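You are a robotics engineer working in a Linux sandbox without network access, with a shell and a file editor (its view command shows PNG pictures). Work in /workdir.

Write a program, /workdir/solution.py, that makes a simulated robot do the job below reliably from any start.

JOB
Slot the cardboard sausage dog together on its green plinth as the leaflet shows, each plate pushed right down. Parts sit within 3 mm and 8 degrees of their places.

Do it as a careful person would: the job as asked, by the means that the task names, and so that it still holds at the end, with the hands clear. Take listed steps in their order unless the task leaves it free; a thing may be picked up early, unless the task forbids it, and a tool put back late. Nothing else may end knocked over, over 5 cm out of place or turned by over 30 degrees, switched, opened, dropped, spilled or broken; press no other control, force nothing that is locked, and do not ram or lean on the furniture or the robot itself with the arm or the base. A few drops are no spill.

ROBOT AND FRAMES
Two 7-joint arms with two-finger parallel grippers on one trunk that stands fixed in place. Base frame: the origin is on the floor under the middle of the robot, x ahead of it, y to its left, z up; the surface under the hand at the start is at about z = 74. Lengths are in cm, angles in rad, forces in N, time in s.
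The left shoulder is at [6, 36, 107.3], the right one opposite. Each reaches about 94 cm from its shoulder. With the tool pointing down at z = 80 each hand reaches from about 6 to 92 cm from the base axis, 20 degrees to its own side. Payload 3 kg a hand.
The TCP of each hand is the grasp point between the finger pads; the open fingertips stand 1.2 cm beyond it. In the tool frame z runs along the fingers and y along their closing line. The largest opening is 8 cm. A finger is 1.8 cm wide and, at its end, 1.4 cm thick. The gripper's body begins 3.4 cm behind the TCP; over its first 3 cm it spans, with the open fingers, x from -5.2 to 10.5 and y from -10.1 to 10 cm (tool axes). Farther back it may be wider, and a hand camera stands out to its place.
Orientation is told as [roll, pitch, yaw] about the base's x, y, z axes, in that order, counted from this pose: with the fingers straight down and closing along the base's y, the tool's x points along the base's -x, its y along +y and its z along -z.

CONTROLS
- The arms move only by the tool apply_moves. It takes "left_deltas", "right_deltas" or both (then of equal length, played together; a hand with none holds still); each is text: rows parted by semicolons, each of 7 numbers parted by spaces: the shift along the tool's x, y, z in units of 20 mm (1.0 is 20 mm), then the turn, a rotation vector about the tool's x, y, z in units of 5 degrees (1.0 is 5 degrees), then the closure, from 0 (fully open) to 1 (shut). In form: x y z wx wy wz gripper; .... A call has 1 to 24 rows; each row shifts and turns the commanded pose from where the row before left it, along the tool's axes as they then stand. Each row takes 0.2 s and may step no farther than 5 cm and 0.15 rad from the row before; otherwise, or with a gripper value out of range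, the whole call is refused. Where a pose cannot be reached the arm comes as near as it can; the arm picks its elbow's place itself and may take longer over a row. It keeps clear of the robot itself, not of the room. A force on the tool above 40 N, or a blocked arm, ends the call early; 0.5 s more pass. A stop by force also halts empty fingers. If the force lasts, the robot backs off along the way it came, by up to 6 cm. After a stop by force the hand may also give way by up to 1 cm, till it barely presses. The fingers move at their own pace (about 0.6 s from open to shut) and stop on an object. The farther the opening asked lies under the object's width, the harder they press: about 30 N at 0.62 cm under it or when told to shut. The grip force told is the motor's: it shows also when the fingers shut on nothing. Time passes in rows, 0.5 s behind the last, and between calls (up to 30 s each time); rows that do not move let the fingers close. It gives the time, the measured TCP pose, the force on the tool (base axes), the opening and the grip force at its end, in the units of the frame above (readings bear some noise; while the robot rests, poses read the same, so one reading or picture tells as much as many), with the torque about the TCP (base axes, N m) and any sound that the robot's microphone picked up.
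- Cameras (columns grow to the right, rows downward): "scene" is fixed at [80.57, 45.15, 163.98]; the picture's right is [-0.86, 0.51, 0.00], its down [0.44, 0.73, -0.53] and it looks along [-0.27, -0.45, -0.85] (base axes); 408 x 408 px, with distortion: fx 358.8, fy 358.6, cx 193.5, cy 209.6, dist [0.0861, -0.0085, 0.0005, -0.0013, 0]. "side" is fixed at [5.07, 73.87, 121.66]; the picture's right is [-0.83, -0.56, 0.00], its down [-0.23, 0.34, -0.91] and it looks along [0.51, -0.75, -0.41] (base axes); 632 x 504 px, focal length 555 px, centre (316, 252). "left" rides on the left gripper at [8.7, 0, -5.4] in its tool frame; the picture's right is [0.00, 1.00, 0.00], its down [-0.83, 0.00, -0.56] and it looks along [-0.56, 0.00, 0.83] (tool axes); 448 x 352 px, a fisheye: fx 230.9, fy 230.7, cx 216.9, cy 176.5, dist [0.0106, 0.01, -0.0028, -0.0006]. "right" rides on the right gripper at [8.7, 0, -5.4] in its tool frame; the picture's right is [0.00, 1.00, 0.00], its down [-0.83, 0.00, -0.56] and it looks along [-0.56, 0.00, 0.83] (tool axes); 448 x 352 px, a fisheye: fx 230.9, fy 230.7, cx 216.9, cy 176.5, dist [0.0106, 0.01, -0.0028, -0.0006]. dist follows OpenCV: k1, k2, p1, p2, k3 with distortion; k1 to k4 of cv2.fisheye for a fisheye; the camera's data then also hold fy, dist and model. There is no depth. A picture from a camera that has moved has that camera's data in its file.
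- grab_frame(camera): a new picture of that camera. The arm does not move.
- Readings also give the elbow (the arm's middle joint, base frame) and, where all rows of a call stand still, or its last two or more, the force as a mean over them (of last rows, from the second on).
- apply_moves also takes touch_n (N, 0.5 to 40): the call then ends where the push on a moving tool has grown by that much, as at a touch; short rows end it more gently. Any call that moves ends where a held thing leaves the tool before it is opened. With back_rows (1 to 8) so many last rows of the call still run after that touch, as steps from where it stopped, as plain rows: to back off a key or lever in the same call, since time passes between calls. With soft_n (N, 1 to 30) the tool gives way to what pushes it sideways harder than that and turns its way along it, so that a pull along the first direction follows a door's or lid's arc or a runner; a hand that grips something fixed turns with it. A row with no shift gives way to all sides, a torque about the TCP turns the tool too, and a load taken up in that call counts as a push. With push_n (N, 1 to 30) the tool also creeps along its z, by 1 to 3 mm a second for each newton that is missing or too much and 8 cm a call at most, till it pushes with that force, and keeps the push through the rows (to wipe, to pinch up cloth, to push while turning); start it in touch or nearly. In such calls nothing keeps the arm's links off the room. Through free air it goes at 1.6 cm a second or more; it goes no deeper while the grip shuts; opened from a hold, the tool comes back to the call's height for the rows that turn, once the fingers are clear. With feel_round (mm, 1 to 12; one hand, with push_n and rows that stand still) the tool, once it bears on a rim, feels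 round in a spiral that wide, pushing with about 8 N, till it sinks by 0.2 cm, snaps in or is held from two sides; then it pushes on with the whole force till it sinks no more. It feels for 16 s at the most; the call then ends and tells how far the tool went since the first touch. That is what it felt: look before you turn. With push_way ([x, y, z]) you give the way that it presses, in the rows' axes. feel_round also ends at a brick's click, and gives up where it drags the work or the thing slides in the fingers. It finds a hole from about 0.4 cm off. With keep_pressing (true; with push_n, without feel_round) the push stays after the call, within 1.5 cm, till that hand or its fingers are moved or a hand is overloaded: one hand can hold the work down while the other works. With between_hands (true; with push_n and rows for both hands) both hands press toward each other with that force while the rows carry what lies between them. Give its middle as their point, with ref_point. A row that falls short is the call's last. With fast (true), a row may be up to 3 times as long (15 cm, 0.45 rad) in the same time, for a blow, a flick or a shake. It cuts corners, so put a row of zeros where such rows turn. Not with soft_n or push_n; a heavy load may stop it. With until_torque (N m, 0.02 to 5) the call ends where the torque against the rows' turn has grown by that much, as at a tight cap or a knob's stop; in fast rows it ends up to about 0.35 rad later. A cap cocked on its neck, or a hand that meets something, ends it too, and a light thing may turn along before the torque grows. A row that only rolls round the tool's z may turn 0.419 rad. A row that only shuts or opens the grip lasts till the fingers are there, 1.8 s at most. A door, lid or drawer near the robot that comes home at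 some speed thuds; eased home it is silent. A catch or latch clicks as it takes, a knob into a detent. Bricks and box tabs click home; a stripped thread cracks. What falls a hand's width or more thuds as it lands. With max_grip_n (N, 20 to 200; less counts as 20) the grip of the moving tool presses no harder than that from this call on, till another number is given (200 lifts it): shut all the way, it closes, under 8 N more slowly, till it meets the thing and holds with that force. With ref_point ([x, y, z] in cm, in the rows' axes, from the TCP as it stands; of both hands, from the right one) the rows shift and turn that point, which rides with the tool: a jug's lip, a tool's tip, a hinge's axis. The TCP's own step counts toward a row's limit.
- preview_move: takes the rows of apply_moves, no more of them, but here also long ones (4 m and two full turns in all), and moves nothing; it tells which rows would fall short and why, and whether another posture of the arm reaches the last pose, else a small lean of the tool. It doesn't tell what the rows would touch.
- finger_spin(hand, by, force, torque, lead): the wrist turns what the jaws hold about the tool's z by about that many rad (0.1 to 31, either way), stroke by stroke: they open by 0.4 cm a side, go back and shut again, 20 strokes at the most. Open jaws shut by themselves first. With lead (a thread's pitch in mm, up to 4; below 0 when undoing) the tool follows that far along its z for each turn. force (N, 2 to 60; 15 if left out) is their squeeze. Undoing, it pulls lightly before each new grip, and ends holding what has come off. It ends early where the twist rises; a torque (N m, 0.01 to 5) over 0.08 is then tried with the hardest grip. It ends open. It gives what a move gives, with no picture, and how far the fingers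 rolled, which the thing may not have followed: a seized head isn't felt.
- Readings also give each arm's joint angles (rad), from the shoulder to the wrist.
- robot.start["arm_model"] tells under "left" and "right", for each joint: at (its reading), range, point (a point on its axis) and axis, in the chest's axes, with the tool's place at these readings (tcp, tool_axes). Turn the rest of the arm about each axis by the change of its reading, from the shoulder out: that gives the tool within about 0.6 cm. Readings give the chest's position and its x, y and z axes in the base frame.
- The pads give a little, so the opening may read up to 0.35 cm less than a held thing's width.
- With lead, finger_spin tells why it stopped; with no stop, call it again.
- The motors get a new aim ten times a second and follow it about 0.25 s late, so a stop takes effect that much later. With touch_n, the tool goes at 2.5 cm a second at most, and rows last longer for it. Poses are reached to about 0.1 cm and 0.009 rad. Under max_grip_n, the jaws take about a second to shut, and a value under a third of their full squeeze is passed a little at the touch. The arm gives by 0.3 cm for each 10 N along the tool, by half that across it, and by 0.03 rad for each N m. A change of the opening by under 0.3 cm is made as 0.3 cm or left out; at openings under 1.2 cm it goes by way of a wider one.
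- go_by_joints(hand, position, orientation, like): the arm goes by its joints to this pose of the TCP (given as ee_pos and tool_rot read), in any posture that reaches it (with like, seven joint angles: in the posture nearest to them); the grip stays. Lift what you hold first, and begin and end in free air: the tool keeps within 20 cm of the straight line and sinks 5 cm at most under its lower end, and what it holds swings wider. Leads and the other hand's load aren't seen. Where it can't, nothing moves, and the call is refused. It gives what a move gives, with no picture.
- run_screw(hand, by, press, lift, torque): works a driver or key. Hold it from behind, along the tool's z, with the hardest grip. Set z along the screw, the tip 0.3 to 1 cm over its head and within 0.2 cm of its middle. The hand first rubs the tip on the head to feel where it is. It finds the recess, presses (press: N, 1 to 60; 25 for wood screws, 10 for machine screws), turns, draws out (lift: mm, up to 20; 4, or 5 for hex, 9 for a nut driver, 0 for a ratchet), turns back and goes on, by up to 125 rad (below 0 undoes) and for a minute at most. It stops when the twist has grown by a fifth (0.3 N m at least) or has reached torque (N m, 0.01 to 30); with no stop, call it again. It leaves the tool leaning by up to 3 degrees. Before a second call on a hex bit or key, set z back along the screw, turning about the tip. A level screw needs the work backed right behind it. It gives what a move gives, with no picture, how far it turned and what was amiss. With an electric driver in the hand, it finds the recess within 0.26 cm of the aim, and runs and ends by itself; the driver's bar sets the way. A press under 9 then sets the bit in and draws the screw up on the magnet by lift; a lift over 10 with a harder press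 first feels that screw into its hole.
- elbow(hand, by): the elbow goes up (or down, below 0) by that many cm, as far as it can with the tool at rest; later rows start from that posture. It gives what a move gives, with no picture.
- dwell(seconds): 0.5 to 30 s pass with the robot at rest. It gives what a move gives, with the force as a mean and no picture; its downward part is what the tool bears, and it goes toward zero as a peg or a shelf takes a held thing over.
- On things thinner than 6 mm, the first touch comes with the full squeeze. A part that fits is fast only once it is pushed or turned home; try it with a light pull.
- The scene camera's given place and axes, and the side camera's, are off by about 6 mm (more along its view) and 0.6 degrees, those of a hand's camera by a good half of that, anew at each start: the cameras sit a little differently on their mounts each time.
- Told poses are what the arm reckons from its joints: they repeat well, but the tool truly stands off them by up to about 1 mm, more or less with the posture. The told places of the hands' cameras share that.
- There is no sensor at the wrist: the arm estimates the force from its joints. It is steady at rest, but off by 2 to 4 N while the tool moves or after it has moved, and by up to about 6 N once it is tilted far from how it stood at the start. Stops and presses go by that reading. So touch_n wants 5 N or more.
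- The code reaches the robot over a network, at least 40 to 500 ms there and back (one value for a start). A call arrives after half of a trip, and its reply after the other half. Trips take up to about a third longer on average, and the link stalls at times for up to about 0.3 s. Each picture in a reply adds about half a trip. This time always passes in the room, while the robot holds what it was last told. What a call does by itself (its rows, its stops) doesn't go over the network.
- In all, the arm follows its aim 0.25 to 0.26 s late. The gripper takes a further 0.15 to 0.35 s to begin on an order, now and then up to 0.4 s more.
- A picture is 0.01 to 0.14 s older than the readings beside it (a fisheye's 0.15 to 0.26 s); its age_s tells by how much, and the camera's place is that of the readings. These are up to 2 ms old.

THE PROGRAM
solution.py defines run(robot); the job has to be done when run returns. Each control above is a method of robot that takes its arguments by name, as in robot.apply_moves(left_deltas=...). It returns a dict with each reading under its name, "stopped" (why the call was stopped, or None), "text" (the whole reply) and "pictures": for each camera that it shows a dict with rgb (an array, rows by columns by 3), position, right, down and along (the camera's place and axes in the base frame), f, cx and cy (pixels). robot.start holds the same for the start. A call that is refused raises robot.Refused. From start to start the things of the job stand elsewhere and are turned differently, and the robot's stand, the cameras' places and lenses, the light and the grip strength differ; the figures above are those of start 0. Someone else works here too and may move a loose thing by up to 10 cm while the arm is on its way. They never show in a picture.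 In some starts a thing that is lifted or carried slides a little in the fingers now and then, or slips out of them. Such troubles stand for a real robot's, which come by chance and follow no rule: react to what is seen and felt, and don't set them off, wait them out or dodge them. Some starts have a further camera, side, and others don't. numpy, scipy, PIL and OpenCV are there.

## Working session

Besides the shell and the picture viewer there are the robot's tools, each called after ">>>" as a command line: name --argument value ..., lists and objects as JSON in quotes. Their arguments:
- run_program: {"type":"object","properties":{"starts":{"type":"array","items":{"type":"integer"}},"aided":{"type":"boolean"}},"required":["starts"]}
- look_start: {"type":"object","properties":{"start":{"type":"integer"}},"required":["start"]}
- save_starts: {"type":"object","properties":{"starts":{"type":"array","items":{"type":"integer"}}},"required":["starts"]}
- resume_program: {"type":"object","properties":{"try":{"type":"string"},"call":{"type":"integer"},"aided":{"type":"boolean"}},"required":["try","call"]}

Start 0 reads:
t: 0.0
left_ee_pos: [50.44, 15.7, 103.11]
left_tool_rot: [0.0, -0.002, -0.001]
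left_contact_force: [0.0, 0.0, 0.0]
left_wrist_torque: [0.0, 0.0, 0.0]
left_gripper_width: 8.01
left_gripper_force: 0.1
left_joint angles: [0.333, -0.129, 0.094, 2.328, 0.014, 0.941, 0.417]
left_elbow: [9.6, 33.91, 139.7]
right_ee_pos: [60.14, -21.98, 102.3]
right_tool_rot: [0.002, 0.0, -0.001]
right_contact_force: [0.0, 0.0, 0.0]
right_wrist_torque: [0.0, 0.0, 0.0]
right_gripper_width: 8.01
right_gripper_force: 0.0
right_joint angles: [0.169, 0.084, 0.086, 2.094, -0.007, 0.965, 0.26]
right_elbow: [16.62, -33.5, 138.1]
chest position: [-0.0, 0.01, 107.29]
chest axes: [[1.0, 0.0, 0.0], [0.0, 1.0, 0.0], [0.0, 0.0, 1.0]]
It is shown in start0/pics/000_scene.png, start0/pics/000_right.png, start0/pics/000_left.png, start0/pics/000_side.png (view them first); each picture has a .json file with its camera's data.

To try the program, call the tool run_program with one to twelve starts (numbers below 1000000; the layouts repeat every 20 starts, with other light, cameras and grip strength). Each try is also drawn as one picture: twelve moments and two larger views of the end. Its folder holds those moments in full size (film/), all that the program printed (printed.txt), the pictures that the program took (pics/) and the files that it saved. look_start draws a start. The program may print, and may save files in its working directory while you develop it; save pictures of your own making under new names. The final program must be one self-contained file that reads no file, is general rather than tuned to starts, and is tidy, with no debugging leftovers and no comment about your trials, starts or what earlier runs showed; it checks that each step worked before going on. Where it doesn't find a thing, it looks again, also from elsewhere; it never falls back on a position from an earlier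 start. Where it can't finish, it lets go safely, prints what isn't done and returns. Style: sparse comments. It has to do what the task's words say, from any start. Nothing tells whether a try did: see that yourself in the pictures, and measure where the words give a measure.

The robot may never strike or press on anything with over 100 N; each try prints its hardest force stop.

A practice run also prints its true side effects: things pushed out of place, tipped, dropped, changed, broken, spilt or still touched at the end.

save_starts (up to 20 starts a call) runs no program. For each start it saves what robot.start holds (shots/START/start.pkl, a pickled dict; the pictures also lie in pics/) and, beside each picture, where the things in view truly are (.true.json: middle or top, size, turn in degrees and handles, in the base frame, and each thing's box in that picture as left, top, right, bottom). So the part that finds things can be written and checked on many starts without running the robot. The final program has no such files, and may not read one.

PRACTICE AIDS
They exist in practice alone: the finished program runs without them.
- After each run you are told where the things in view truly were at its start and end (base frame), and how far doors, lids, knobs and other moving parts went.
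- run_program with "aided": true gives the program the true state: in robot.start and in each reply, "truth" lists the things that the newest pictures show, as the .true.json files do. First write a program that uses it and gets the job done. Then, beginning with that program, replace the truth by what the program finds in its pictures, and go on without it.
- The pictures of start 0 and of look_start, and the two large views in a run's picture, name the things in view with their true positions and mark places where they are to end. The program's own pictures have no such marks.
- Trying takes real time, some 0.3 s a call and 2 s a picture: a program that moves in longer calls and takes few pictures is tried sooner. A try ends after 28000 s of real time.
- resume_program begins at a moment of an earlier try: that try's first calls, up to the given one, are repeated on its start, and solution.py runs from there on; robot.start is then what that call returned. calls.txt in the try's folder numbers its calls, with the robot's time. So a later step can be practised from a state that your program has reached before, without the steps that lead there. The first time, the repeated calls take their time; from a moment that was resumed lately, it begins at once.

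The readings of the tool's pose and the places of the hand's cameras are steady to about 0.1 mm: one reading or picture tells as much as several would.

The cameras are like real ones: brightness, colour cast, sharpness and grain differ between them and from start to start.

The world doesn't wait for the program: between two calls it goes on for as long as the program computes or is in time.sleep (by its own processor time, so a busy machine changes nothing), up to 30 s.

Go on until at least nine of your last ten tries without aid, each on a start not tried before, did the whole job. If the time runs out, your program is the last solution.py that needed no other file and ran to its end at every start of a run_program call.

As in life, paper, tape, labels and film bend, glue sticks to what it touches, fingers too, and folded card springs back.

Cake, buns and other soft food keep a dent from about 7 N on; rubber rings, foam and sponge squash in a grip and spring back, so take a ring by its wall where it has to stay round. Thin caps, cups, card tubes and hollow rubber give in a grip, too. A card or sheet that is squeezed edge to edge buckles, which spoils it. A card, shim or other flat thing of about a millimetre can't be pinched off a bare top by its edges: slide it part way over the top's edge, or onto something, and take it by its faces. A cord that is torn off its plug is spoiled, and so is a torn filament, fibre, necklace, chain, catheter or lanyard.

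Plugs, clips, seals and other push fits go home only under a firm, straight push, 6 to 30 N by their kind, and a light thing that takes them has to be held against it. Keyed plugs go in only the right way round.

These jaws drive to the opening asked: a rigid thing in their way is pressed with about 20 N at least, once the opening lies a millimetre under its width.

```bash
cd /workdir; ls -laR . | head -50; cat start0/pics/*.json; nproc; free -g; python3 -c "import cv2, scipy, numpy; print(cv2.__version__, scipy.__version__, numpy.__version__)"; pip list 2>/dev/null
```

```text
.:
total 16
drwxr-xr-x  4 agent agent 4096 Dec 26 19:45 .
drwxr-xr-x 22 root  root  4096 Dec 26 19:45 ..
drwxr-xr-x  2 agent agent 4096 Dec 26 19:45 pics
drwxr-xr-x  3 agent agent 4096 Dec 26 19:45 start0

./pics:
total 8
drwxr-xr-x 2 agent agent 4096 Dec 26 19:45 .
drwxr-xr-x 4 agent agent 4096 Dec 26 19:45 ..

./start0:
total 12
drwxr-xr-x 3 agent agent 4096 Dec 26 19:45 .
drwxr-xr-x 4 agent agent 4096 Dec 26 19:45 ..
drwxr-xr-x 2 agent agent 4096 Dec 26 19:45 pics

./start0/pics:
total 1216
drwxr-xr-x 2 agent agent   4096 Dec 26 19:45 .
drwxr-xr-x 3 agent agent   4096 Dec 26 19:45 ..
-rw-r--r-- 1 agent agent    267 Jan  1  1970 000_left.json
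-rw-r--r-- 1 agent agent 237998 Jan  1  1970 000_left.png
-rw-r--r-- 1 agent agent    268 Jan  1  1970 000_right.json
-rw-r--r-- 1 agent agent 227721 Jan  1  1970 000_right.png
-rw-r--r-- 1 agent agent    274 Jan  1  1970 000_scene.json
-rw-r--r-- 1 agent agent 277000 Jan  1  1970 000_scene.png
-rw-r--r-- 1 agent agent    195 Jan  1  1970 000_side.json
-rw-r--r-- 1 agent agent 467410 Jan  1  1970 000_side.png
{"position": [41.72, 15.68, 108.32], "right": [0.0019, 1.0, -0.0009], "down": [0.8265, -0.001, 0.563], "along": [0.563, -0.0017, -0.8265], "f": 230.9, "cx": 216.9, "cy": 176.5, "fy": 230.7, "dist": [0.0106, 0.01, -0.0028, -0.0006], "model": "fisheye", "age_s": 0.221}{"position": [51.3, -22.0, 107.61], "right": [0.0014, 1.0, 0.0001], "down": [0.8273, -0.0012, 0.5616], "along": [0.5616, -0.0008, -0.8274], "f": 230.9, "cx": 216.9, "cy": 176.5, "fy": 230.7, "dist": [0.0106, 0.01, -0.0028, -0.0006], "model": "fisheye", "age_s": 0.193}{"position": [80.57, 45.15, 163.98], "right": [-0.858, 0.5137, 0.0], "down": [0.4363, 0.7288, -0.5278], "along": [-0.2711, -0.4529, -0.8494], "f": 358.8, "cx": 193.5, "cy": 209.6, "fy": 358.6, "dist": [0.0861, -0.0085, 0.0005, -0.0013, 0], "model": "radial", "age_s": 0.049}{"position": [5.07, 73.87, 121.66], "right": [-0.8263, -0.5632, 0.0], "down": [-0.229, 0.3359, -0.9136], "along": [0.5146, -0.7549, -0.4065], "f": 555.2, "cx": 316.0, "cy": 252.0, "age_s": 0.066}2
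               total        used        free      shared  buff/cache   available
Mem:               3           0           3           0           0           3
Swap:              0           0           0
4.12.0 1.16.1 2.3.5
```

View /workdir/start0/pics/000_scene.png

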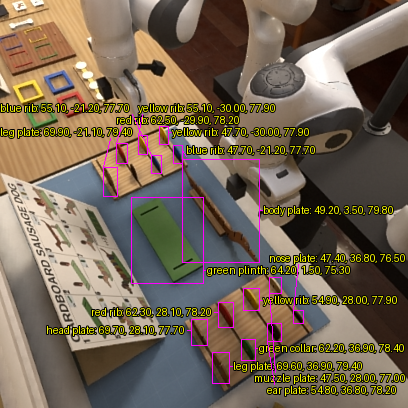

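View /workdir/start0/pics/000_right.png

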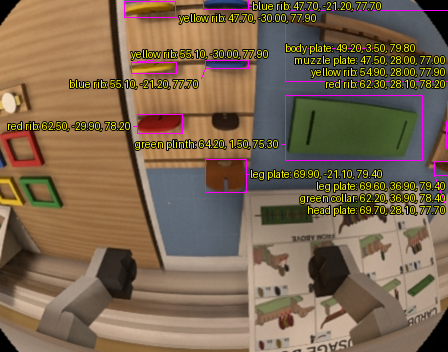

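View /workdir/start0/pics/000_left.png

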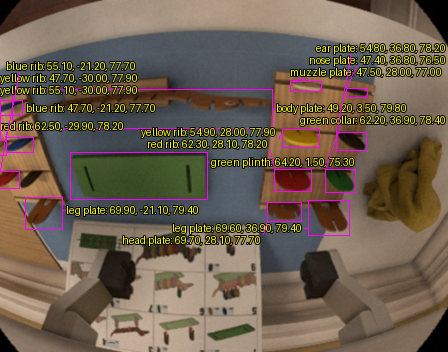

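View /workdir/start0/pics/000_side.png

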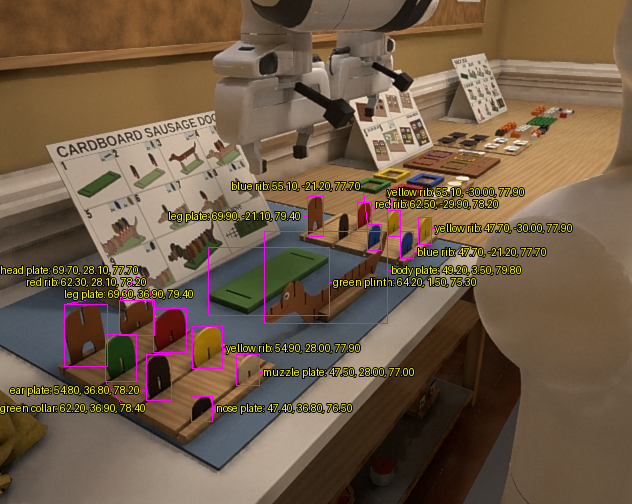

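>>> save_starts --starts '[0,1,2,3,4,5,6,7,8,9,10,11,12,13,14,15,16,17,18,19]'

```text
shots/0: start.pkl, pics/000_scene.true.json, pics/000_right.true.json, pics/000_left.true.json, pics/000_side.true.json
shots/1: start.pkl, pics/000_scene.true.json, pics/000_right.true.json, pics/000_left.true.json, pics/000_side.true.json
shots/2: start.pkl, pics/000_scene.true.json, pics/000_right.true.json, pics/000_left.true.json, pics/000_side.true.json
shots/3: start.pkl, pics/000_scene.true.json, pics/000_right.true.json, pics/000_left.true.json, pics/000_side.true.json
shots/4: start.pkl, pics/000_scene.true.json, pics/000_right.true.json, pics/000_left.true.json, pics/000_side.true.json
shots/5: start.pkl, pics/000_scene.true.json, pics/000_right.true.json, pics/000_left.true.json, pics/000_side.true.json
shots/6: start.pkl, pics/000_scene.true.json, pics/000_right.true.json, pics/000_left.true.json, pics/000_side.true.json
shots/7: start.pkl, pics/000_scene.true.json, pics/000_right.true.json, pics/000_left.true.json, pics/000_side.true.json
shots/8: start.pkl, pics/000_scene.true.json, pics/000_right.true.json, pics/000_left.true.json, pics/000_side.true.json
shots/9: start.pkl, pics/000_scene.true.json, pics/000_right.true.json, pics/000_left.true.json, pics/000_side.true.json
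shots/10: start.pkl, pics/000_scene.true.json, pics/000_right.true.json, pics/000_left.true.json, pics/000_side.true.json
shots/11: start.pkl, pics/000_scene.true.json, pics/000_right.true.json, pics/000_left.true.json, pics/000_side.true.json
shots/12: start.pkl, pics/000_scene.true.json, pics/000_right.true.json, pics/000_left.true.json, pics/000_side.true.json
shots/13: start.pkl, pics/000_scene.true.json, pics/000_right.true.json, pics/000_left.true.json, pics/000_side.true.json
shots/14: start.pkl, pics/000_scene.true.json, pics/000_right.true.json, pics/000_left.true.json, pics/000_side.true.json
shots/15: start.pkl, pics/000_scene.true.json, pics/000_right.true.json, pics/000_left.true.json, pics/000_side.true.json
shots/16: start.pkl, pics/000_scene.true.json, pics/000_right.true.json, pics/000_left.true.json, pics/000_side.true.json
shots/17: start.pkl, pics/000_scene.true.json, pics/000_right.true.json, pics/000_left.true.json, pics/000_side.true.json
shots/18: start.pkl, pics/000_scene.true.json, pics/000_right.true.json, pics/000_left.true.json, pics/000_side.true.json
shots/19: start.pkl, pics/000_scene.true.json, pics/000_right.true.json, pics/000_left.true.json, pics/000_side.true.json
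```

```bash
cd /workdir; ls shots/0 shots/0/pics; cat shots/0/pics/000_scene.true.json; echo; python3 -c "
import pickle
s=pickle.load(open('shots/0/start.pkl','rb'))
for k,v in s.items():
    if k=='pictures':
        for c,p in v.items(): print(c,{a:(b if a!='rgb' else b.shape) for a,b in p.items()})
    else: print(k,repr(v))
"
```

```text
shots/0:
pics
start.pkl

shots/0/pics:
000_left.json
000_left.png
000_left.true.json
000_right.json
000_right.png
000_right.true.json
000_scene.json
000_scene.png
000_scene.true.json
000_side.json
000_side.png
000_side.true.json
{"time_s": 0.0, "things": [{"name": "green plinth", "centre": [64.2, 1.5, 75.3], "size": [25.0, 9.0, 1.4], "yaw": -90.0, "tilt": 0, "foot_top_z": [74.6, 76.0], "box": [131, 197, 203, 283]}, {"name": "body plate", "centre": [49.2, 3.5, 79.8], "size": [37.0, 0.4, 9.2], "yaw": -90.0, "tilt": 0, "foot_top_z": [75.2, 84.4], "box": [182, 159, 259, 262]}, {"name": "leg plate", "centre": [69.6, 36.9, 79.4], "size": [5.6, 0.4, 8.8], "yaw": -90.0, "tilt": 0, "foot_top_z": [75.0, 83.8], "box": [212, 352, 229, 383]}, {"name": "leg plate", "centre": [69.9, -21.1, 79.4], "size": [5.6, 0.4, 8.8], "yaw": -90.0, "tilt": 0, "foot_top_z": [75.0, 83.8], "box": [103, 167, 117, 196]}, {"name": "red rib", "centre": [62.3, 28.1, 78.2], "size": [5.8, 0.4, 6.4], "yaw": -90.0, "tilt": 0, "foot_top_z": [75.0, 81.4], "box": [218, 302, 233, 327]}, {"name": "yellow rib", "centre": [54.9, 28.0, 77.9], "size": [5.4, 0.4, 5.8], "yaw": -90.0, "tilt": 0, "foot_top_z": [75.0, 80.8], "box": [243, 288, 259, 310]}, {"name": "red rib", "centre": [62.5, -29.9, 78.2], "size": [5.8, 0.4, 6.4], "yaw": -90.0, "tilt": 0, "foot_top_z": [75.0, 81.4], "box": [116, 143, 127, 163]}, {"name": "yellow rib", "centre": [55.1, -30.0, 77.9], "size": [5.4, 0.4, 5.8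], "yaw": -90.0, "tilt": 0, "foot_top_z": [75.0, 80.8], "box": [138, 135, 147, 154]}, {"name": "blue rib", "centre": [47.7, -21.2, 77.7], "size": [5.0, 0.4, 5.4], "yaw": -90.0, "tilt": 0, "foot_top_z": [75.0, 80.4], "box": [173, 145, 182, 163]}, {"name": "yellow rib", "centre": [47.7, -30.0, 77.9], "size": [5.4, 0.4, 5.8], "yaw": -90.0, "tilt": 0, "foot_top_z": [75.0, 80.8], "box": [159, 126, 168, 144]}, {"name": "blue rib", "centre": [55.1, -21.2, 77.7], "size": [5.0, 0.4, 5.4], "yaw": -90.0, "tilt": 0, "foot_top_z": [75.0, 80.4], "box": [151, 155, 161, 173]}, {"name": "green collar", "centre": [62.2, 36.9, 78.4], "size": [4.4, 0.4, 6.8], "yaw": -90.0, "tilt": 0, "foot_top_z": [75.0, 81.8], "box": [241, 339, 255, 360]}, {"name": "head plate", "centre": [69.7, 28.1, 77.7], "size": [6.2, 0.4, 5.4], "yaw": -90.0, "tilt": 0, "foot_top_z": [75.0, 80.4], "box": [191, 319, 207, 345]}, {"name": "muzzle plate", "centre": [47.5, 28.0, 77.0], "size": [4.2, 0.4, 4.0], "yaw": -90.0, "tilt": 0, "foot_top_z": [75.0, 79.0], "box": [269, 277, 281, 293]}, {"name": "nose plate", "centre": [47.4, 36.8, 76.5], "size": [3.0, 0.4, 3.0], "yaw": -90.0, "tilt": 0, "foot_top_z": [75.0, 78.0], "box": [293, 310, 303, 323]}, {"name": "ear plate", "centre": [54.8, 36.8, 78.2], "size": [3.6, 0.4, 6.4], "yaw": -90.0, "tilt": 0, "foot_top_z": [75.0, 81.4], "box": [267, 323, 281, 341]}]}
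stopped None
text 't: 0.0\nleft_ee_pos: [50.44, 15.7, 103.11]\nleft_tool_rot: [0.0, -0.002, -0.001]\nleft_contact_force: [0.0, 0.0, 0.0]\nleft_wrist_torque: [0.0, 0.0, 0.0]\nleft_gripper_width: 8.01\nleft_gripper_force: 0.1\nleft_joint angles: [0.333, -0.129, 0.094, 2.328, 0.014, 0.941, 0.417]\nleft_elbow: [9.6, 33.91, 139.7]\nright_ee_pos: [60.14, -21.98, 102.3]\nright_tool_rot: [0.002, 0.0, -0.001]\nright_contact_force: [0.0, 0.0, 0.0]\nright_wrist_torque: [0.0, 0.0, 0.0]\nright_gripper_width: 8.01\nright_gripper_force: 0.0\nright_joint angles: [0.169, 0.084, 0.086, 2.094, -0.007, 0.965, 0.26]\nright_elbow: [16.62, -33.5, 138.1]\nchest position: [-0.0, 0.01, 107.29]\nchest axes: [[1.0, 0.0, 0.0], [0.0, 1.0, 0.0], [0.0, 0.0, 1.0]]'
t 0.0
left_ee_pos [50.44, 15.7, 103.11]
left_tool_rot [0.0, -0.002, -0.001]
left_contact_force [0.0, 0.0, 0.0]
left_wrist_torque [0.0, 0.0, 0.0]
left_gripper_width 8.01
left_gripper_force 0.1
left_joint angles [0.333, -0.129, 0.094, 2.328, 0.014, 0.941, 0.417]
left_elbow [9.6, 33.91, 139.7]
right_ee_pos [60.14, -21.98, 102.3]
right_tool_rot [0.002, 0.0, -0.001]
right_contact_force [0.0, 0.0, 0.0]
right_wrist_torque [0.0, 0.0, 0.0]
right_gripper_width 8.01
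right_gripper_force 0.0
right_joint angles [0.169, 0.084, 0.086, 2.094, -0.007, 0.965, 0.26]
right_elbow [16.62, -33.5, 138.1]
chest position [-0.0, 0.01, 107.29]
chest axes [[1.0, 0.0, 0.0], [0.0, 1.0, 0.0], [0.0, 0.0, 1.0]]
scene {'position': array([ 80.57,  45.15, 163.98]), 'right': array([-0.858 ,  0.5137,  0.    ]), 'down': array([ 0.4363,  0.7288, -0.5278]), 'along': array([-0.2711, -0.4529, -0.8494]), 'f': 358.8, 'cx': 193.5, 'cy': 209.6, 'fy': 358.6, 'dist': array([ 0.0861, -0.0085,  0.0005, -0.0013,  0.    ]), 'model': 'radial', 'age_s': 0.049, 'rgb': (408, 408, 3)}
right {'position': array([ 51.3 , -22.  , 107.61]), 'right': array([1.4e-03, 1.0e+00, 1.0e-04]), 'down': array([ 0.8273, -0.0012,  0.5616]), 'along': array([ 5.616e-01, -8.000e-04, -8.274e-01]), 'f': 230.9, 'cx': 216.9, 'cy': 176.5, 'fy': 230.7, 'dist': array([ 0.0106,  0.01  , -0.0028, -0.0006]), 'model': 'fisheye', 'age_s': 0.193, 'rgb': (352, 448, 3)}
left {'position': array([ 41.72,  15.68, 108.32]), 'right': array([ 1.9e-03,  1.0e+00, -9.0e-04]), 'down': array([ 0.8265, -0.001 ,  0.563 ]), 'along': array([ 0.563 , -0.0017, -0.8265]), 'f': 230.9, 'cx': 216.9, 'cy': 176.5, 'fy': 230.7, 'dist': array([ 0.0106,  0.01  , -0.0028, -0.0006]), 'model': 'fisheye', 'age_s': 0.221, 'rgb': (352, 448, 3)}
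side {'position': array([  5.07,  73.87, 121.66]), 'right': array([-0.8263, -0.5632,  0.    ]), 'down': array([-0.229 ,  0.3359, -0.9136]), 'along': array([ 0.5146, -0.7549, -0.4065]), 'f': 555.2, 'cx': 316.0, 'cy': 252.0, 'age_s': 0.066, 'rgb': (504, 632, 3)}
arm_model {'left': {'at': [0.33283, -0.12985, 0.09407, 2.32862, 0.01431, 0.94126, 0.41644], 'range': [[-2.86234, 2.86234], [-1.72788, 1.72788], [-2.86234, 2.86234], [0.10472, 3.03687], [-2.86234, 2.86234], [-0.57596, 3.12414], [-3.64774, 2.07694]], 'point': [[6.0, 36.0, 0.0], [6.0, 36.0, 0.0], [2.13, 37.34, 31.33], [9.57, 33.94, 32.4], [42.36, 19.27, 16.5], [42.36, 19.27, 16.5], [50.41, 15.7, 5.81]], 'axis': [[0.0, 0.0, -1.0], [0.3268, 0.9451, 0.0], [0.1225, -0.0423, -0.9916], [0.4134, 0.9105, 0.0122], [-0.7396, 0.328, 0.5878], [0.4058, 0.914, 0.0007], [-0.0014, -0.0001, 1.0]], 'slides': [False, False, False, False, False, False, False], 'tcp': [50.43, 15.7, -4.19], 'tool_axes': [[-1.0, 0.0015, -0.0014], [0.0015, 1.0, 0.0001], [0.0014, 0.0001, -1.0]]}, 'right': {'at': [0.1693, 0.08378, 0.08517, 2.09352, -0.00716, 0.96447, 0.25936], 'range': [[-2.86234, 2.86234], [-1.72788, 1.72788], [-2.86234, 2.86234], [0.10472, 3.03687], [-2.86234, 2.86234], [-0.57596, 3.12414], [-3.64774, 2.07694]], 'point': [[6.0, -36.0, 0.0], [6.0, -36.0, 0.0], [8.61, -35.55, 31.49], [16.57, -33.48, 30.8], [51.63, -24.26, 15.7], [51.63, -24.26, 15.7], [60.14, -22.0, 5.0]], 'axis': [[0.0, 0.0, 1.0], [-0.1685, 0.9857, 0.0], [0.0826, 0.0141, 0.9965], [-0.2514, 0.9679, 0.0071], [0.7944, 0.2105, -0.5698], [-0.2553, 0.9669, 0.0013], [-0.0002, 0.0013, -1.0]], 'slides': [False, False, False, False, False, False, False], 'tcp': [60.13, -21.99, -5.0], 'tool_axes': [[-1.0, 0.0012, 0.0002], [0.0012, 1.0, 0.0013], [-0.0002, 0.0013, -1.0]]}}
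```

```bash
cd /workdir; python3 -c "
import json,pickle
for i in range(20):
    T={}
    s=pickle.load(open(f'shots/{i}/start.pkl','rb'))
    t=json.load(open(f'shots/{i}/pics/000_scene.true.json'))['things']
    print('---',i,list(s['pictures']),s['left_ee_pos'],s['right_ee_pos'],s['chest position'], s['pictures']['scene']['position'],s['pictures']['scene']['rgb'].shape,s['pictures']['left']['rgb'].shape, s['pictures']['left']['f'])
    print('; '.join(f\"{x['name'][:8]} {x['centre'][0]},{x['centre'][1]},{x['foot_top_z'][0]} y{x['yaw']}\" for x in t))
"
python3 -c "
import cv2,numpy as np
ims=[cv2.imread(f'/workdir/shots/{i}/pics/000_side.png') for i in range(6)]
ims=[cv2.resize(i,(632,504)) for i in ims]
cv2.imwrite('/workdir/v.png',np.vstack([np.hstack(ims[:3]),np.hstack(ims[3:])]))
im=cv2.imread('/workdir/shots/0/pics/000_side.png')
cv2.imwrite('/workdir/v2.png',cv2.resize(im[100:480,20:460],None,fx=3.5,fy=3.5,interpolation=cv2.INTER_CUBIC))
"
```

```text
--- 0 ['scene', 'right', 'left', 'side'] [50.44, 15.7, 103.11] [60.14, -21.98, 102.3] [-0.0, 0.01, 107.29] [ 80.57  45.15 163.98] (408, 408, 3) (352, 448, 3) 230.9
green pl 64.2,1.5,74.6 y-90.0; body pla 49.2,3.5,75.2 y-90.0; leg plat 69.6,36.9,75.0 y-90.0; leg plat 69.9,-21.1,75.0 y-90.0; red rib 62.3,28.1,75.0 y-90.0; yellow r 54.9,28.0,75.0 y-90.0; red rib 62.5,-29.9,75.0 y-90.0; yellow r 55.1,-30.0,75.0 y-90.0; blue rib 47.7,-21.2,75.0 y-90.0; yellow r 47.7,-30.0,75.0 y-90.0; blue rib 55.1,-21.2,75.0 y-90.0; green co 62.2,36.9,75.0 y-90.0; head pla 69.7,28.1,75.0 y-90.0; muzzle p 47.5,28.0,75.0 y-90.0; nose pla 47.4,36.8,75.0 y-90.0; ear plat 54.8,36.8,75.0 y-90.0
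--- 1 ['scene', 'right', 'left', 'side'] [63.71, 22.75, 107.14] [63.18, -29.32, 99.2] [0.01, -0.01, 107.31] [ 24.25  73.61 142.41] (408, 408, 3) (352, 448, 3) 230.9
green pl 63.2,3.3,74.6 y-93.0; body pla 48.4,6.3,75.2 y-93.0; leg plat 70.9,38.3,75.0 y-93.0; leg plat 67.5,-19.6,75.0 y-93.0; red rib 63.0,29.9,75.0 y-93.0; yellow r 55.6,30.4,75.0 y-93.0; red rib 59.6,-28.0,75.0 y-93.0; yellow r 52.2,-27.5,75.0 y-93.0; blue rib 45.3,-18.3,75.0 y-93.0; yellow r 44.8,-27.1,75.0 y-93.0; blue rib 52.7,-18.7,75.0 y-93.0; green co 63.5,38.7,75.0 y-93.0; head pla 70.4,29.5,75.0 y-93.0; muzzle p 48.2,30.8,75.0 y-93.0; nose pla 48.7,39.6,75.0 y-93.0; ear plat 56.1,39.2,75.0 y-93.0
--- 2 ['scene', 'right', 'left', 'side'] [59.93, 24.9, 106.76] [62.63, -14.83, 99.85] [0.01, -0.01, 107.3] [ 13.37  77.64 138.2 ] (408, 408, 3) (352, 448, 3) 230.9
green pl 61.1,8.0,74.6 y-93.0; body pla 46.3,11.0,75.2 y-93.0; leg plat 68.8,43.0,75.0 y-93.0; leg plat 65.4,-14.9,75.0 y-93.0; red rib 60.9,34.7,75.0 y-93.0; yellow r 53.5,35.1,75.0 y-93.0; red rib 57.5,-23.2,75.0 y-93.0; yellow r 50.1,-22.8,75.0 y-93.0; blue rib 43.2,-13.6,75.0 y-93.0; yellow r 42.7,-22.3,75.0 y-93.0; blue rib 50.6,-14.0,75.0 y-93.0; green co 61.5,43.5,75.0 y-93.0; head pla 68.3,34.2,75.0 y-93.0; muzzle p 46.2,35.6,75.0 y-93.0; nose pla 46.7,44.3,75.0 y-93.0; ear plat 54.1,43.9,75.0 y-93.0
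--- 3 ['scene', 'right', 'left', 'side'] [46.93, 27.64, 107.03] [49.14, -18.24, 102.84] [0.02, -0.02, 107.3] [ 90.44 -65.11 181.19] (408, 408, 3) (352, 448, 3) 230.9
green pl 63.6,6.9,74.6 y-91.0; body pla 48.7,9.4,75.2 y-91.0; leg plat 70.1,42.2,75.0 y-91.0; leg plat 68.7,-15.8,75.0 y-91.0; red rib 62.4,33.6,75.0 y-91.0; yellow r 55.0,33.7,75.0 y-91.0; red rib 61.1,-24.4,75.0 y-91.0; yellow r 53.7,-24.2,75.0 y-91.0; blue rib 46.5,-15.3,75.0 y-91.0; yellow r 46.3,-24.1,75.0 y-91.0; blue rib 53.9,-15.4,75.0 y-91.0; green co 62.7,42.4,75.0 y-91.0; head pla 69.8,33.4,75.0 y-91.0; muzzle p 47.6,33.9,75.0 y-91.0; nose pla 47.9,42.7,75.0 y-91.0; ear plat 55.3,42.5,75.0 y-91.0
--- 4 ['scene', 'right', 'left', 'side'] [59.74, 23.6, 101.26] [48.45, -17.85, 106.89] [-0.01, -0.01, 107.3] [ 17.36  70.44 141.82] (408, 408, 3) (352, 448, 3) 230.9
green pl 61.5,7.3,74.6 y80.0; body pla 47.2,4.4,75.2 y-91.0; leg plat 68.2,37.5,75.0 y-91.0; leg plat 67.5,-20.5,75.0 y-91.0; red rib 60.7,28.7,75.0 y-91.0; yellow r 53.3,28.8,75.0 y-91.0; red rib 60.0,-29.3,75.0 y-91.0; yellow r 52.6,-29.2,75.0 y-91.0; blue rib 45.3,-20.3,75.0 y-91.0; yellow r 45.2,-29.1,75.0 y-91.0; blue rib 52.7,-20.4,75.0 y-91.0; green co 60.8,37.5,75.0 y-91.0; head pla 68.1,28.7,75.0 y-91.0; muzzle p 45.9,28.9,75.0 y-91.0; nose pla 46.0,37.7,75.0 y-91.0; ear plat 53.4,37.6,75.0 y-91.0
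--- 5 ['scene', 'right', 'left', 'side'] [65.38, 24.25, 98.61] [49.55, -24.38, 99.59] [-0.01, 0.01, 107.31] [  9.67  68.73 136.19] (408, 408, 3) (352, 448, 3) 230.9
green pl 70.6,5.3,74.6 y-89.0; body pla 55.5,7.1,75.2 y-89.0; leg plat 75.6,40.8,75.0 y-89.0; leg plat 76.6,-17.2,75.0 y-89.0; red rib 68.3,31.9,75.0 y-89.0; yellow r 60.9,31.7,75.0 y-89.0; red rib 69.3,-26.1,75.0 y-89.0; yellow r 61.9,-26.3,75.0 y-89.0; blue rib 54.4,-17.6,75.0 y-89.0; yellow r 54.5,-26.4,75.0 y-89.0; blue rib 61.8,-17.5,75.0 y-89.0; green co 68.2,40.7,75.0 y-89.0; head pla 75.7,32.0,75.0 y-89.0; muzzle p 53.5,31.6,75.0 y-89.0; nose pla 53.4,40.4,75.0 y-89.0; ear plat 60.8,40.5,75.0 y-89.0
--- 6 ['scene', 'right', 'left', 'side'] [49.68, 18.62, 101.42] [53.21, -29.71, 109.0] [0.01, 0.02, 107.31] [ 21.31 -70.51 139.51] (408, 408, 3) (352, 448, 3) 230.9
green pl 61.0,-4.3,74.6 y-52.0; body pla 45.7,0.4,75.2 y-88.0; leg plat 64.8,34.6,75.0 y-88.0; leg plat 67.3,-23.4,75.0 y-88.0; red rib 57.8,25.5,75.0 y-88.0; yellow r 50.4,25.2,75.0 y-88.0; red rib 60.3,-32.5,75.0 y-88.0; yellow r 52.9,-32.8,75.0 y-88.0; blue rib 45.1,-24.3,75.0 y-88.0; yellow r 45.5,-33.1,75.0 y-88.0; blue rib 52.5,-24.0,75.0 y-88.0; green co 57.5,34.3,75.0 y-88.0; head pla 65.2,25.8,75.0 y-88.0; muzzle p 43.0,24.9,75.0 y-88.0; nose pla 42.7,33.6,75.0 y-88.0; ear plat 50.1,34.0,75.0 y-88.0
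--- 7 ['scene', 'right', 'left', 'side'] [50.41, 29.42, 102.26] [61.75, -24.24, 104.76] [0.01, 0.04, 107.31] [  7.89 -53.17 138.68] (408, 408, 3) (352, 448, 3) 230.9
green pl 60.8,9.3,74.6 y-92.0; body pla 45.9,12.0,75.2 y-92.0; leg plat 67.8,44.4,75.0 y-92.0; leg plat 65.5,-13.5,75.0 y-92.0; red rib 60.1,35.9,75.0 y-92.0; yellow r 52.7,36.2,75.0 y-92.0; red rib 57.7,-22.0,75.0 y-92.0; yellow r 50.3,-21.7,75.0 y-92.0; blue rib 43.3,-12.6,75.0 y-92.0; yellow r 42.9,-21.4,75.0 y-92.0; blue rib 50.7,-12.9,75.0 y-92.0; green co 60.4,44.7,75.0 y-92.0; head pla 67.5,35.6,75.0 y-92.0; muzzle p 45.3,36.5,75.0 y-92.0; nose pla 45.7,45.3,75.0 y-92.0; ear plat 53.1,45.0,75.0 y-92.0
--- 8 ['scene', 'right', 'left', 'side'] [50.61, 20.89, 107.99] [46.7, -29.8, 105.04] [-0.01, -0.01, 107.3] [ 60.9  -57.11 159.2 ] (408, 408, 3) (352, 448, 3) 230.9
green pl 65.9,-2.9,74.6 y-92.0; body pla 50.9,-0.3,75.2 y-92.0; leg plat 72.7,32.3,75.0 y-92.0; leg plat 70.7,-25.7,75.0 y-92.0; red rib 65.0,23.7,75.0 y-92.0; yellow r 57.6,24.0,75.0 y-92.0; red rib 63.0,-34.2,75.0 y-92.0; yellow r 55.6,-34.0,75.0 y-92.0; blue rib 48.5,-24.9,75.0 y-92.0; yellow r 48.2,-33.7,75.0 y-92.0; blue rib 55.9,-25.2,75.0 y-92.0; green co 65.3,32.5,75.0 y-92.0; head pla 72.4,23.5,75.0 y-92.0; muzzle p 50.2,24.2,75.0 y-92.0; nose pla 50.5,33.0,75.0 y-92.0; ear plat 57.9,32.8,75.0 y-92.0
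--- 9 ['scene', 'right', 'left', 'side'] [54.36, 28.21, 100.26] [68.32, -14.27, 102.37] [0.01, 0.0, 107.29] [ 34.22 -58.6  138.16] (408, 408, 3) (352, 448, 3) 230.9
green pl 67.6,13.9,74.6 y-87.0; body pla 52.5,15.2,75.2 y-87.0; leg plat 71.4,49.5,75.0 y-87.0; leg plat 74.4,-8.4,75.0 y-87.0; red rib 64.4,40.3,75.0 y-87.0; yellow r 57.0,39.9,75.0 y-87.0; red rib 67.5,-17.6,75.0 y-87.0; yellow r 60.1,-18.0,75.0 y-87.0; blue rib 52.2,-9.6,75.0 y-87.0; yellow r 52.7,-18.4,75.0 y-87.0; blue rib 59.6,-9.2,75.0 y-87.0; green co 64.0,49.1,75.0 y-87.0; head pla 71.8,40.7,75.0 y-87.0; muzzle p 49.7,39.6,75.0 y-87.0; nose pla 49.2,48.3,75.0 y-87.0; ear plat 56.6,48.7,75.0 y-87.0
--- 10 ['scene', 'right', 'left', 'side'] [56.16, 21.24, 99.96] [51.77, -28.58, 109.25] [0.0, 0.02, 107.31] [ 88.71  72.47 191.94] (408, 408, 3) (352, 448, 3) 230.9
green pl 69.3,-1.3,74.6 y-103.0; body pla 52.8,3.2,75.2 y-85.0; leg plat 70.2,38.2,75.0 y-85.0; leg plat 75.6,-19.5,75.0 y-85.0; red rib 63.6,28.8,75.0 y-85.0; yellow r 56.3,28.1,75.0 y-85.0; red rib 69.0,-28.9,75.0 y-85.0; yellow r 61.6,-29.6,75.0 y-85.0; blue rib 53.4,-21.6,75.0 y-85.0; yellow r 54.3,-30.3,75.0 y-85.0; blue rib 60.8,-20.9,75.0 y-85.0; green co 62.8,37.6,75.0 y-85.0; head pla 71.0,29.5,75.0 y-85.0; muzzle p 48.9,27.4,75.0 y-85.0; nose pla 48.1,36.2,75.0 y-85.0; ear plat 55.4,36.9,75.0 y-85.0
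--- 11 ['scene', 'right', 'left', 'side'] [49.25, 17.2, 100.2] [61.79, -26.8, 99.1] [-0.01, -0.01, 107.3] [ 80.82  77.13 191.33] (408, 408, 3) (352, 448, 3) 230.9
green pl 64.6,5.9,74.6 y-99.0; body pla 51.9,5.1,75.2 y-86.0; leg plat 70.1,39.8,75.0 y-86.0; leg plat 74.2,-18.0,75.0 y-86.0; red rib 63.3,30.5,75.0 y-86.0; yellow r 55.9,30.0,75.0 y-86.0; red rib 67.4,-27.3,75.0 y-86.0; yellow r 60.1,-27.9,75.0 y-86.0; blue rib 52.0,-19.6,75.0 y-86.0; yellow r 52.7,-28.4,75.0 y-86.0; blue rib 59.4,-19.1,75.0 y-86.0; green co 62.7,39.3,75.0 y-86.0; head pla 70.7,31.1,75.0 y-86.0; muzzle p 48.5,29.5,75.0 y-86.0; nose pla 47.9,38.3,75.0 y-86.0; ear plat 55.3,38.8,75.0 y-86.0
--- 12 ['scene', 'right', 'left', 'side'] [46.6, 22.91, 103.9] [57.55, -14.26, 102.18] [0.0, 0.02, 107.28] [ 96.31  62.56 148.81] (408, 408, 3) (352, 448, 3) 230.9
green pl 64.8,9.7,74.6 y-80.0; body pla 51.4,10.9,75.2 y-90.0; leg plat 71.8,44.3,75.0 y-90.0; leg plat 72.2,-13.7,75.0 y-90.0; red rib 64.4,35.5,75.0 y-90.0; yellow r 57.0,35.4,75.0 y-90.0; red rib 64.9,-22.5,75.0 y-90.0; yellow r 57.5,-22.6,75.0 y-90.0; blue rib 50.0,-13.8,75.0 y-90.0; yellow r 50.1,-22.6,75.0 y-90.0; blue rib 57.4,-13.8,75.0 y-90.0; green co 64.4,44.3,75.0 y-90.0; head pla 71.8,35.5,75.0 y-90.0; muzzle p 49.6,35.4,75.0 y-90.0; nose pla 49.6,44.2,75.0 y-90.0; ear plat 57.0,44.2,75.0 y-90.0
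--- 13 ['scene', 'right', 'left', 'side'] [50.73, 27.93, 104.34] [54.41, -18.57, 107.64] [-0.01, 0.01, 107.31] [ 16.11 -95.58 151.71] (408, 408, 3) (352, 448, 3) 230.9
green pl 69.8,9.3,74.6 y106.0; body pla 53.9,7.2,75.2 y-95.0; leg plat 77.3,38.5,75.0 y-95.0; leg plat 72.2,-19.2,75.0 y-95.0; red rib 69.1,30.4,75.0 y-95.0; yellow r 61.8,31.1,75.0 y-95.0; red rib 64.1,-27.4,75.0 y-95.0; yellow r 56.7,-26.7,75.0 y-95.0; blue rib 50.1,-17.3,75.0 y-95.0; yellow r 49.3,-26.1,75.0 y-95.0; blue rib 57.5,-17.9,75.0 y-95.0; green co 69.9,39.2,75.0 y-95.0; head pla 76.5,29.8,75.0 y-95.0; muzzle p 54.4,31.7,75.0 y-95.0; nose pla 55.2,40.5,75.0 y-95.0; ear plat 62.5,39.8,75.0 y-95.0
--- 14 ['scene', 'right', 'left', 'side'] [55.59, 23.23, 106.53] [51.46, -22.05, 108.9] [-0.01, -0.02, 107.31] [ 60.   -52.01 157.24] (408, 408, 3) (352, 448, 3) 230.9
green pl 67.4,8.5,74.6 y-87.0; body pla 51.1,8.0,75.2 y-89.0; leg plat 71.1,41.7,75.0 y-89.0; leg plat 72.2,-16.3,75.0 y-89.0; red rib 63.9,32.8,75.0 y-89.0; yellow r 56.5,32.6,75.0 y-89.0; red rib 65.0,-25.2,75.0 y-89.0; yellow r 57.6,-25.4,75.0 y-89.0; blue rib 50.0,-16.7,75.0 y-89.0; yellow r 50.2,-25.5,75.0 y-89.0; blue rib 57.4,-16.6,75.0 y-89.0; green co 63.7,41.6,75.0 y-89.0; head pla 71.3,32.9,75.0 y-89.0; muzzle p 49.1,32.5,75.0 y-89.0; nose pla 48.9,41.3,75.0 y-89.0; ear plat 56.3,41.4,75.0 y-89.0
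--- 15 ['scene', 'right', 'left', 'side'] [53.01, 33.04, 99.38] [59.6, -17.18, 104.05] [0.01, 0.02, 107.31] [ 93.49 -36.19 150.32] (408, 408, 3) (352, 448, 3) 230.9
green pl 66.7,13.8,74.6 y-90.0; body pla 51.7,16.0,75.2 y-90.0; leg plat 72.5,49.2,75.0 y-90.0; leg plat 72.2,-8.8,75.0 y-90.0; red rib 65.1,40.4,75.0 y-90.0; yellow r 57.7,40.4,75.0 y-90.0; red rib 64.8,-17.6,75.0 y-90.0; yellow r 57.4,-17.6,75.0 y-90.0; blue rib 50.0,-8.7,75.0 y-90.0; yellow r 50.0,-17.5,75.0 y-90.0; blue rib 57.4,-8.8,75.0 y-90.0; green co 65.1,49.2,75.0 y-90.0; head pla 72.5,40.4,75.0 y-90.0; muzzle p 50.3,40.5,75.0 y-90.0; nose pla 50.3,49.3,75.0 y-90.0; ear plat 57.7,49.2,75.0 y-90.0
--- 16 ['scene', 'right', 'left', 'side'] [62.34, 15.82, 107.95] [53.18, -35.71, 108.32] [0.01, -0.01, 107.31] [ 11.85  63.02 140.86] (408, 408, 3) (352, 448, 3) 230.9
green pl 63.3,-3.6,74.6 y-87.0; body pla 48.2,-2.2,75.2 y-87.0; leg plat 67.2,32.0,75.0 y-87.0; leg plat 69.9,-25.9,75.0 y-87.0; red rib 60.3,22.9,75.0 y-87.0; yellow r 52.9,22.5,75.0 y-87.0; red rib 62.9,-35.1,75.0 y-87.0; yellow r 55.5,-35.4,75.0 y-87.0; blue rib 47.7,-27.0,75.0 y-87.0; yellow r 48.1,-35.7,75.0 y-87.0; blue rib 55.1,-26.6,75.0 y-87.0; green co 59.8,31.7,75.0 y-87.0; head pla 67.6,23.2,75.0 y-87.0; muzzle p 45.5,22.2,75.0 y-87.0; nose pla 45.1,31.0,75.0 y-87.0; ear plat 52.5,31.3,75.0 y-87.0
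--- 17 ['scene', 'right', 'left', 'side'] [46.75, 21.67, 98.53] [55.17, -23.54, 98.86] [-0.0, -0.0, 107.3] [ 75.8   72.93 142.2 ] (408, 408, 3) (352, 448, 3) 230.9
green pl 59.7,5.0,74.6 y-90.0; body pla 44.7,7.2,75.2 y-90.0; leg plat 65.3,40.4,75.0 y-90.0; leg plat 65.3,-17.6,75.0 y-90.0; red rib 57.9,31.7,75.0 y-90.0; yellow r 50.5,31.7,75.0 y-90.0; red rib 57.8,-26.3,75.0 y-90.0; yellow r 50.4,-26.3,75.0 y-90.0; blue rib 43.1,-17.5,75.0 y-90.0; yellow r 43.0,-26.3,75.0 y-90.0; blue rib 50.5,-17.5,75.0 y-90.0; green co 57.9,40.5,75.0 y-90.0; head pla 65.3,31.6,75.0 y-90.0; muzzle p 43.1,31.7,75.0 y-90.0; nose pla 43.1,40.5,75.0 y-90.0; ear plat 50.5,40.5,75.0 y-90.0
--- 18 ['scene', 'right', 'left', 'side'] [53.45, 32.28, 101.75] [67.44, -14.57, 106.75] [-0.0, 0.01, 107.29] [ 69.02  78.67 146.73] (408, 408, 3) (352, 448, 3) 230.9
green pl 71.2,11.9,74.6 y-106.0; body pla 58.1,11.4,75.2 y-92.0; leg plat 79.8,44.0,75.0 y-92.0; leg plat 77.9,-14.0,75.0 y-92.0; red rib 72.1,35.4,75.0 y-92.0; yellow r 64.7,35.7,75.0 y-92.0; red rib 70.2,-22.5,75.0 y-92.0; yellow r 62.8,-22.3,75.0 y-92.0; blue rib 55.7,-13.2,75.0 y-92.0; yellow r 55.4,-22.0,75.0 y-92.0; blue rib 63.1,-13.5,75.0 y-92.0; green co 72.4,44.2,75.0 y-92.0; head pla 79.5,35.2,75.0 y-92.0; muzzle p 57.3,35.9,75.0 y-92.0; nose pla 57.6,44.7,75.0 y-92.0; ear plat 65.0,44.5,75.0 y-92.0
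--- 19 ['scene', 'right', 'left', 'side'] [59.75, 31.12, 100.47] [61.13, -10.55, 106.58] [-0.02, 0.0, 107.3] [  4.11 -83.34 150.91] (408, 408, 3) (352, 448, 3) 230.9
green pl 62.1,14.0,74.6 y-93.0; body pla 47.2,16.8,75.2 y-93.0; leg plat 69.4,49.1,75.0 y-93.0; leg plat 66.6,-8.9,75.0 y-93.0; red rib 61.6,40.6,75.0 y-93.0; yellow r 54.2,41.0,75.0 y-93.0; red rib 58.8,-17.3,75.0 y-93.0; yellow r 51.4,-17.0,75.0 y-93.0; blue rib 44.4,-7.8,75.0 y-93.0; yellow r 44.0,-16.6,75.0 y-93.0; blue rib 51.8,-8.2,75.0 y-93.0; green co 62.0,49.4,75.0 y-93.0; head pla 69.0,40.3,75.0 y-93.0; muzzle p 46.8,41.3,75.0 y-93.0; nose pla 47.2,50.1,75.0 y-93.0; ear plat 54.6,49.8,75.0 y-93.0
```

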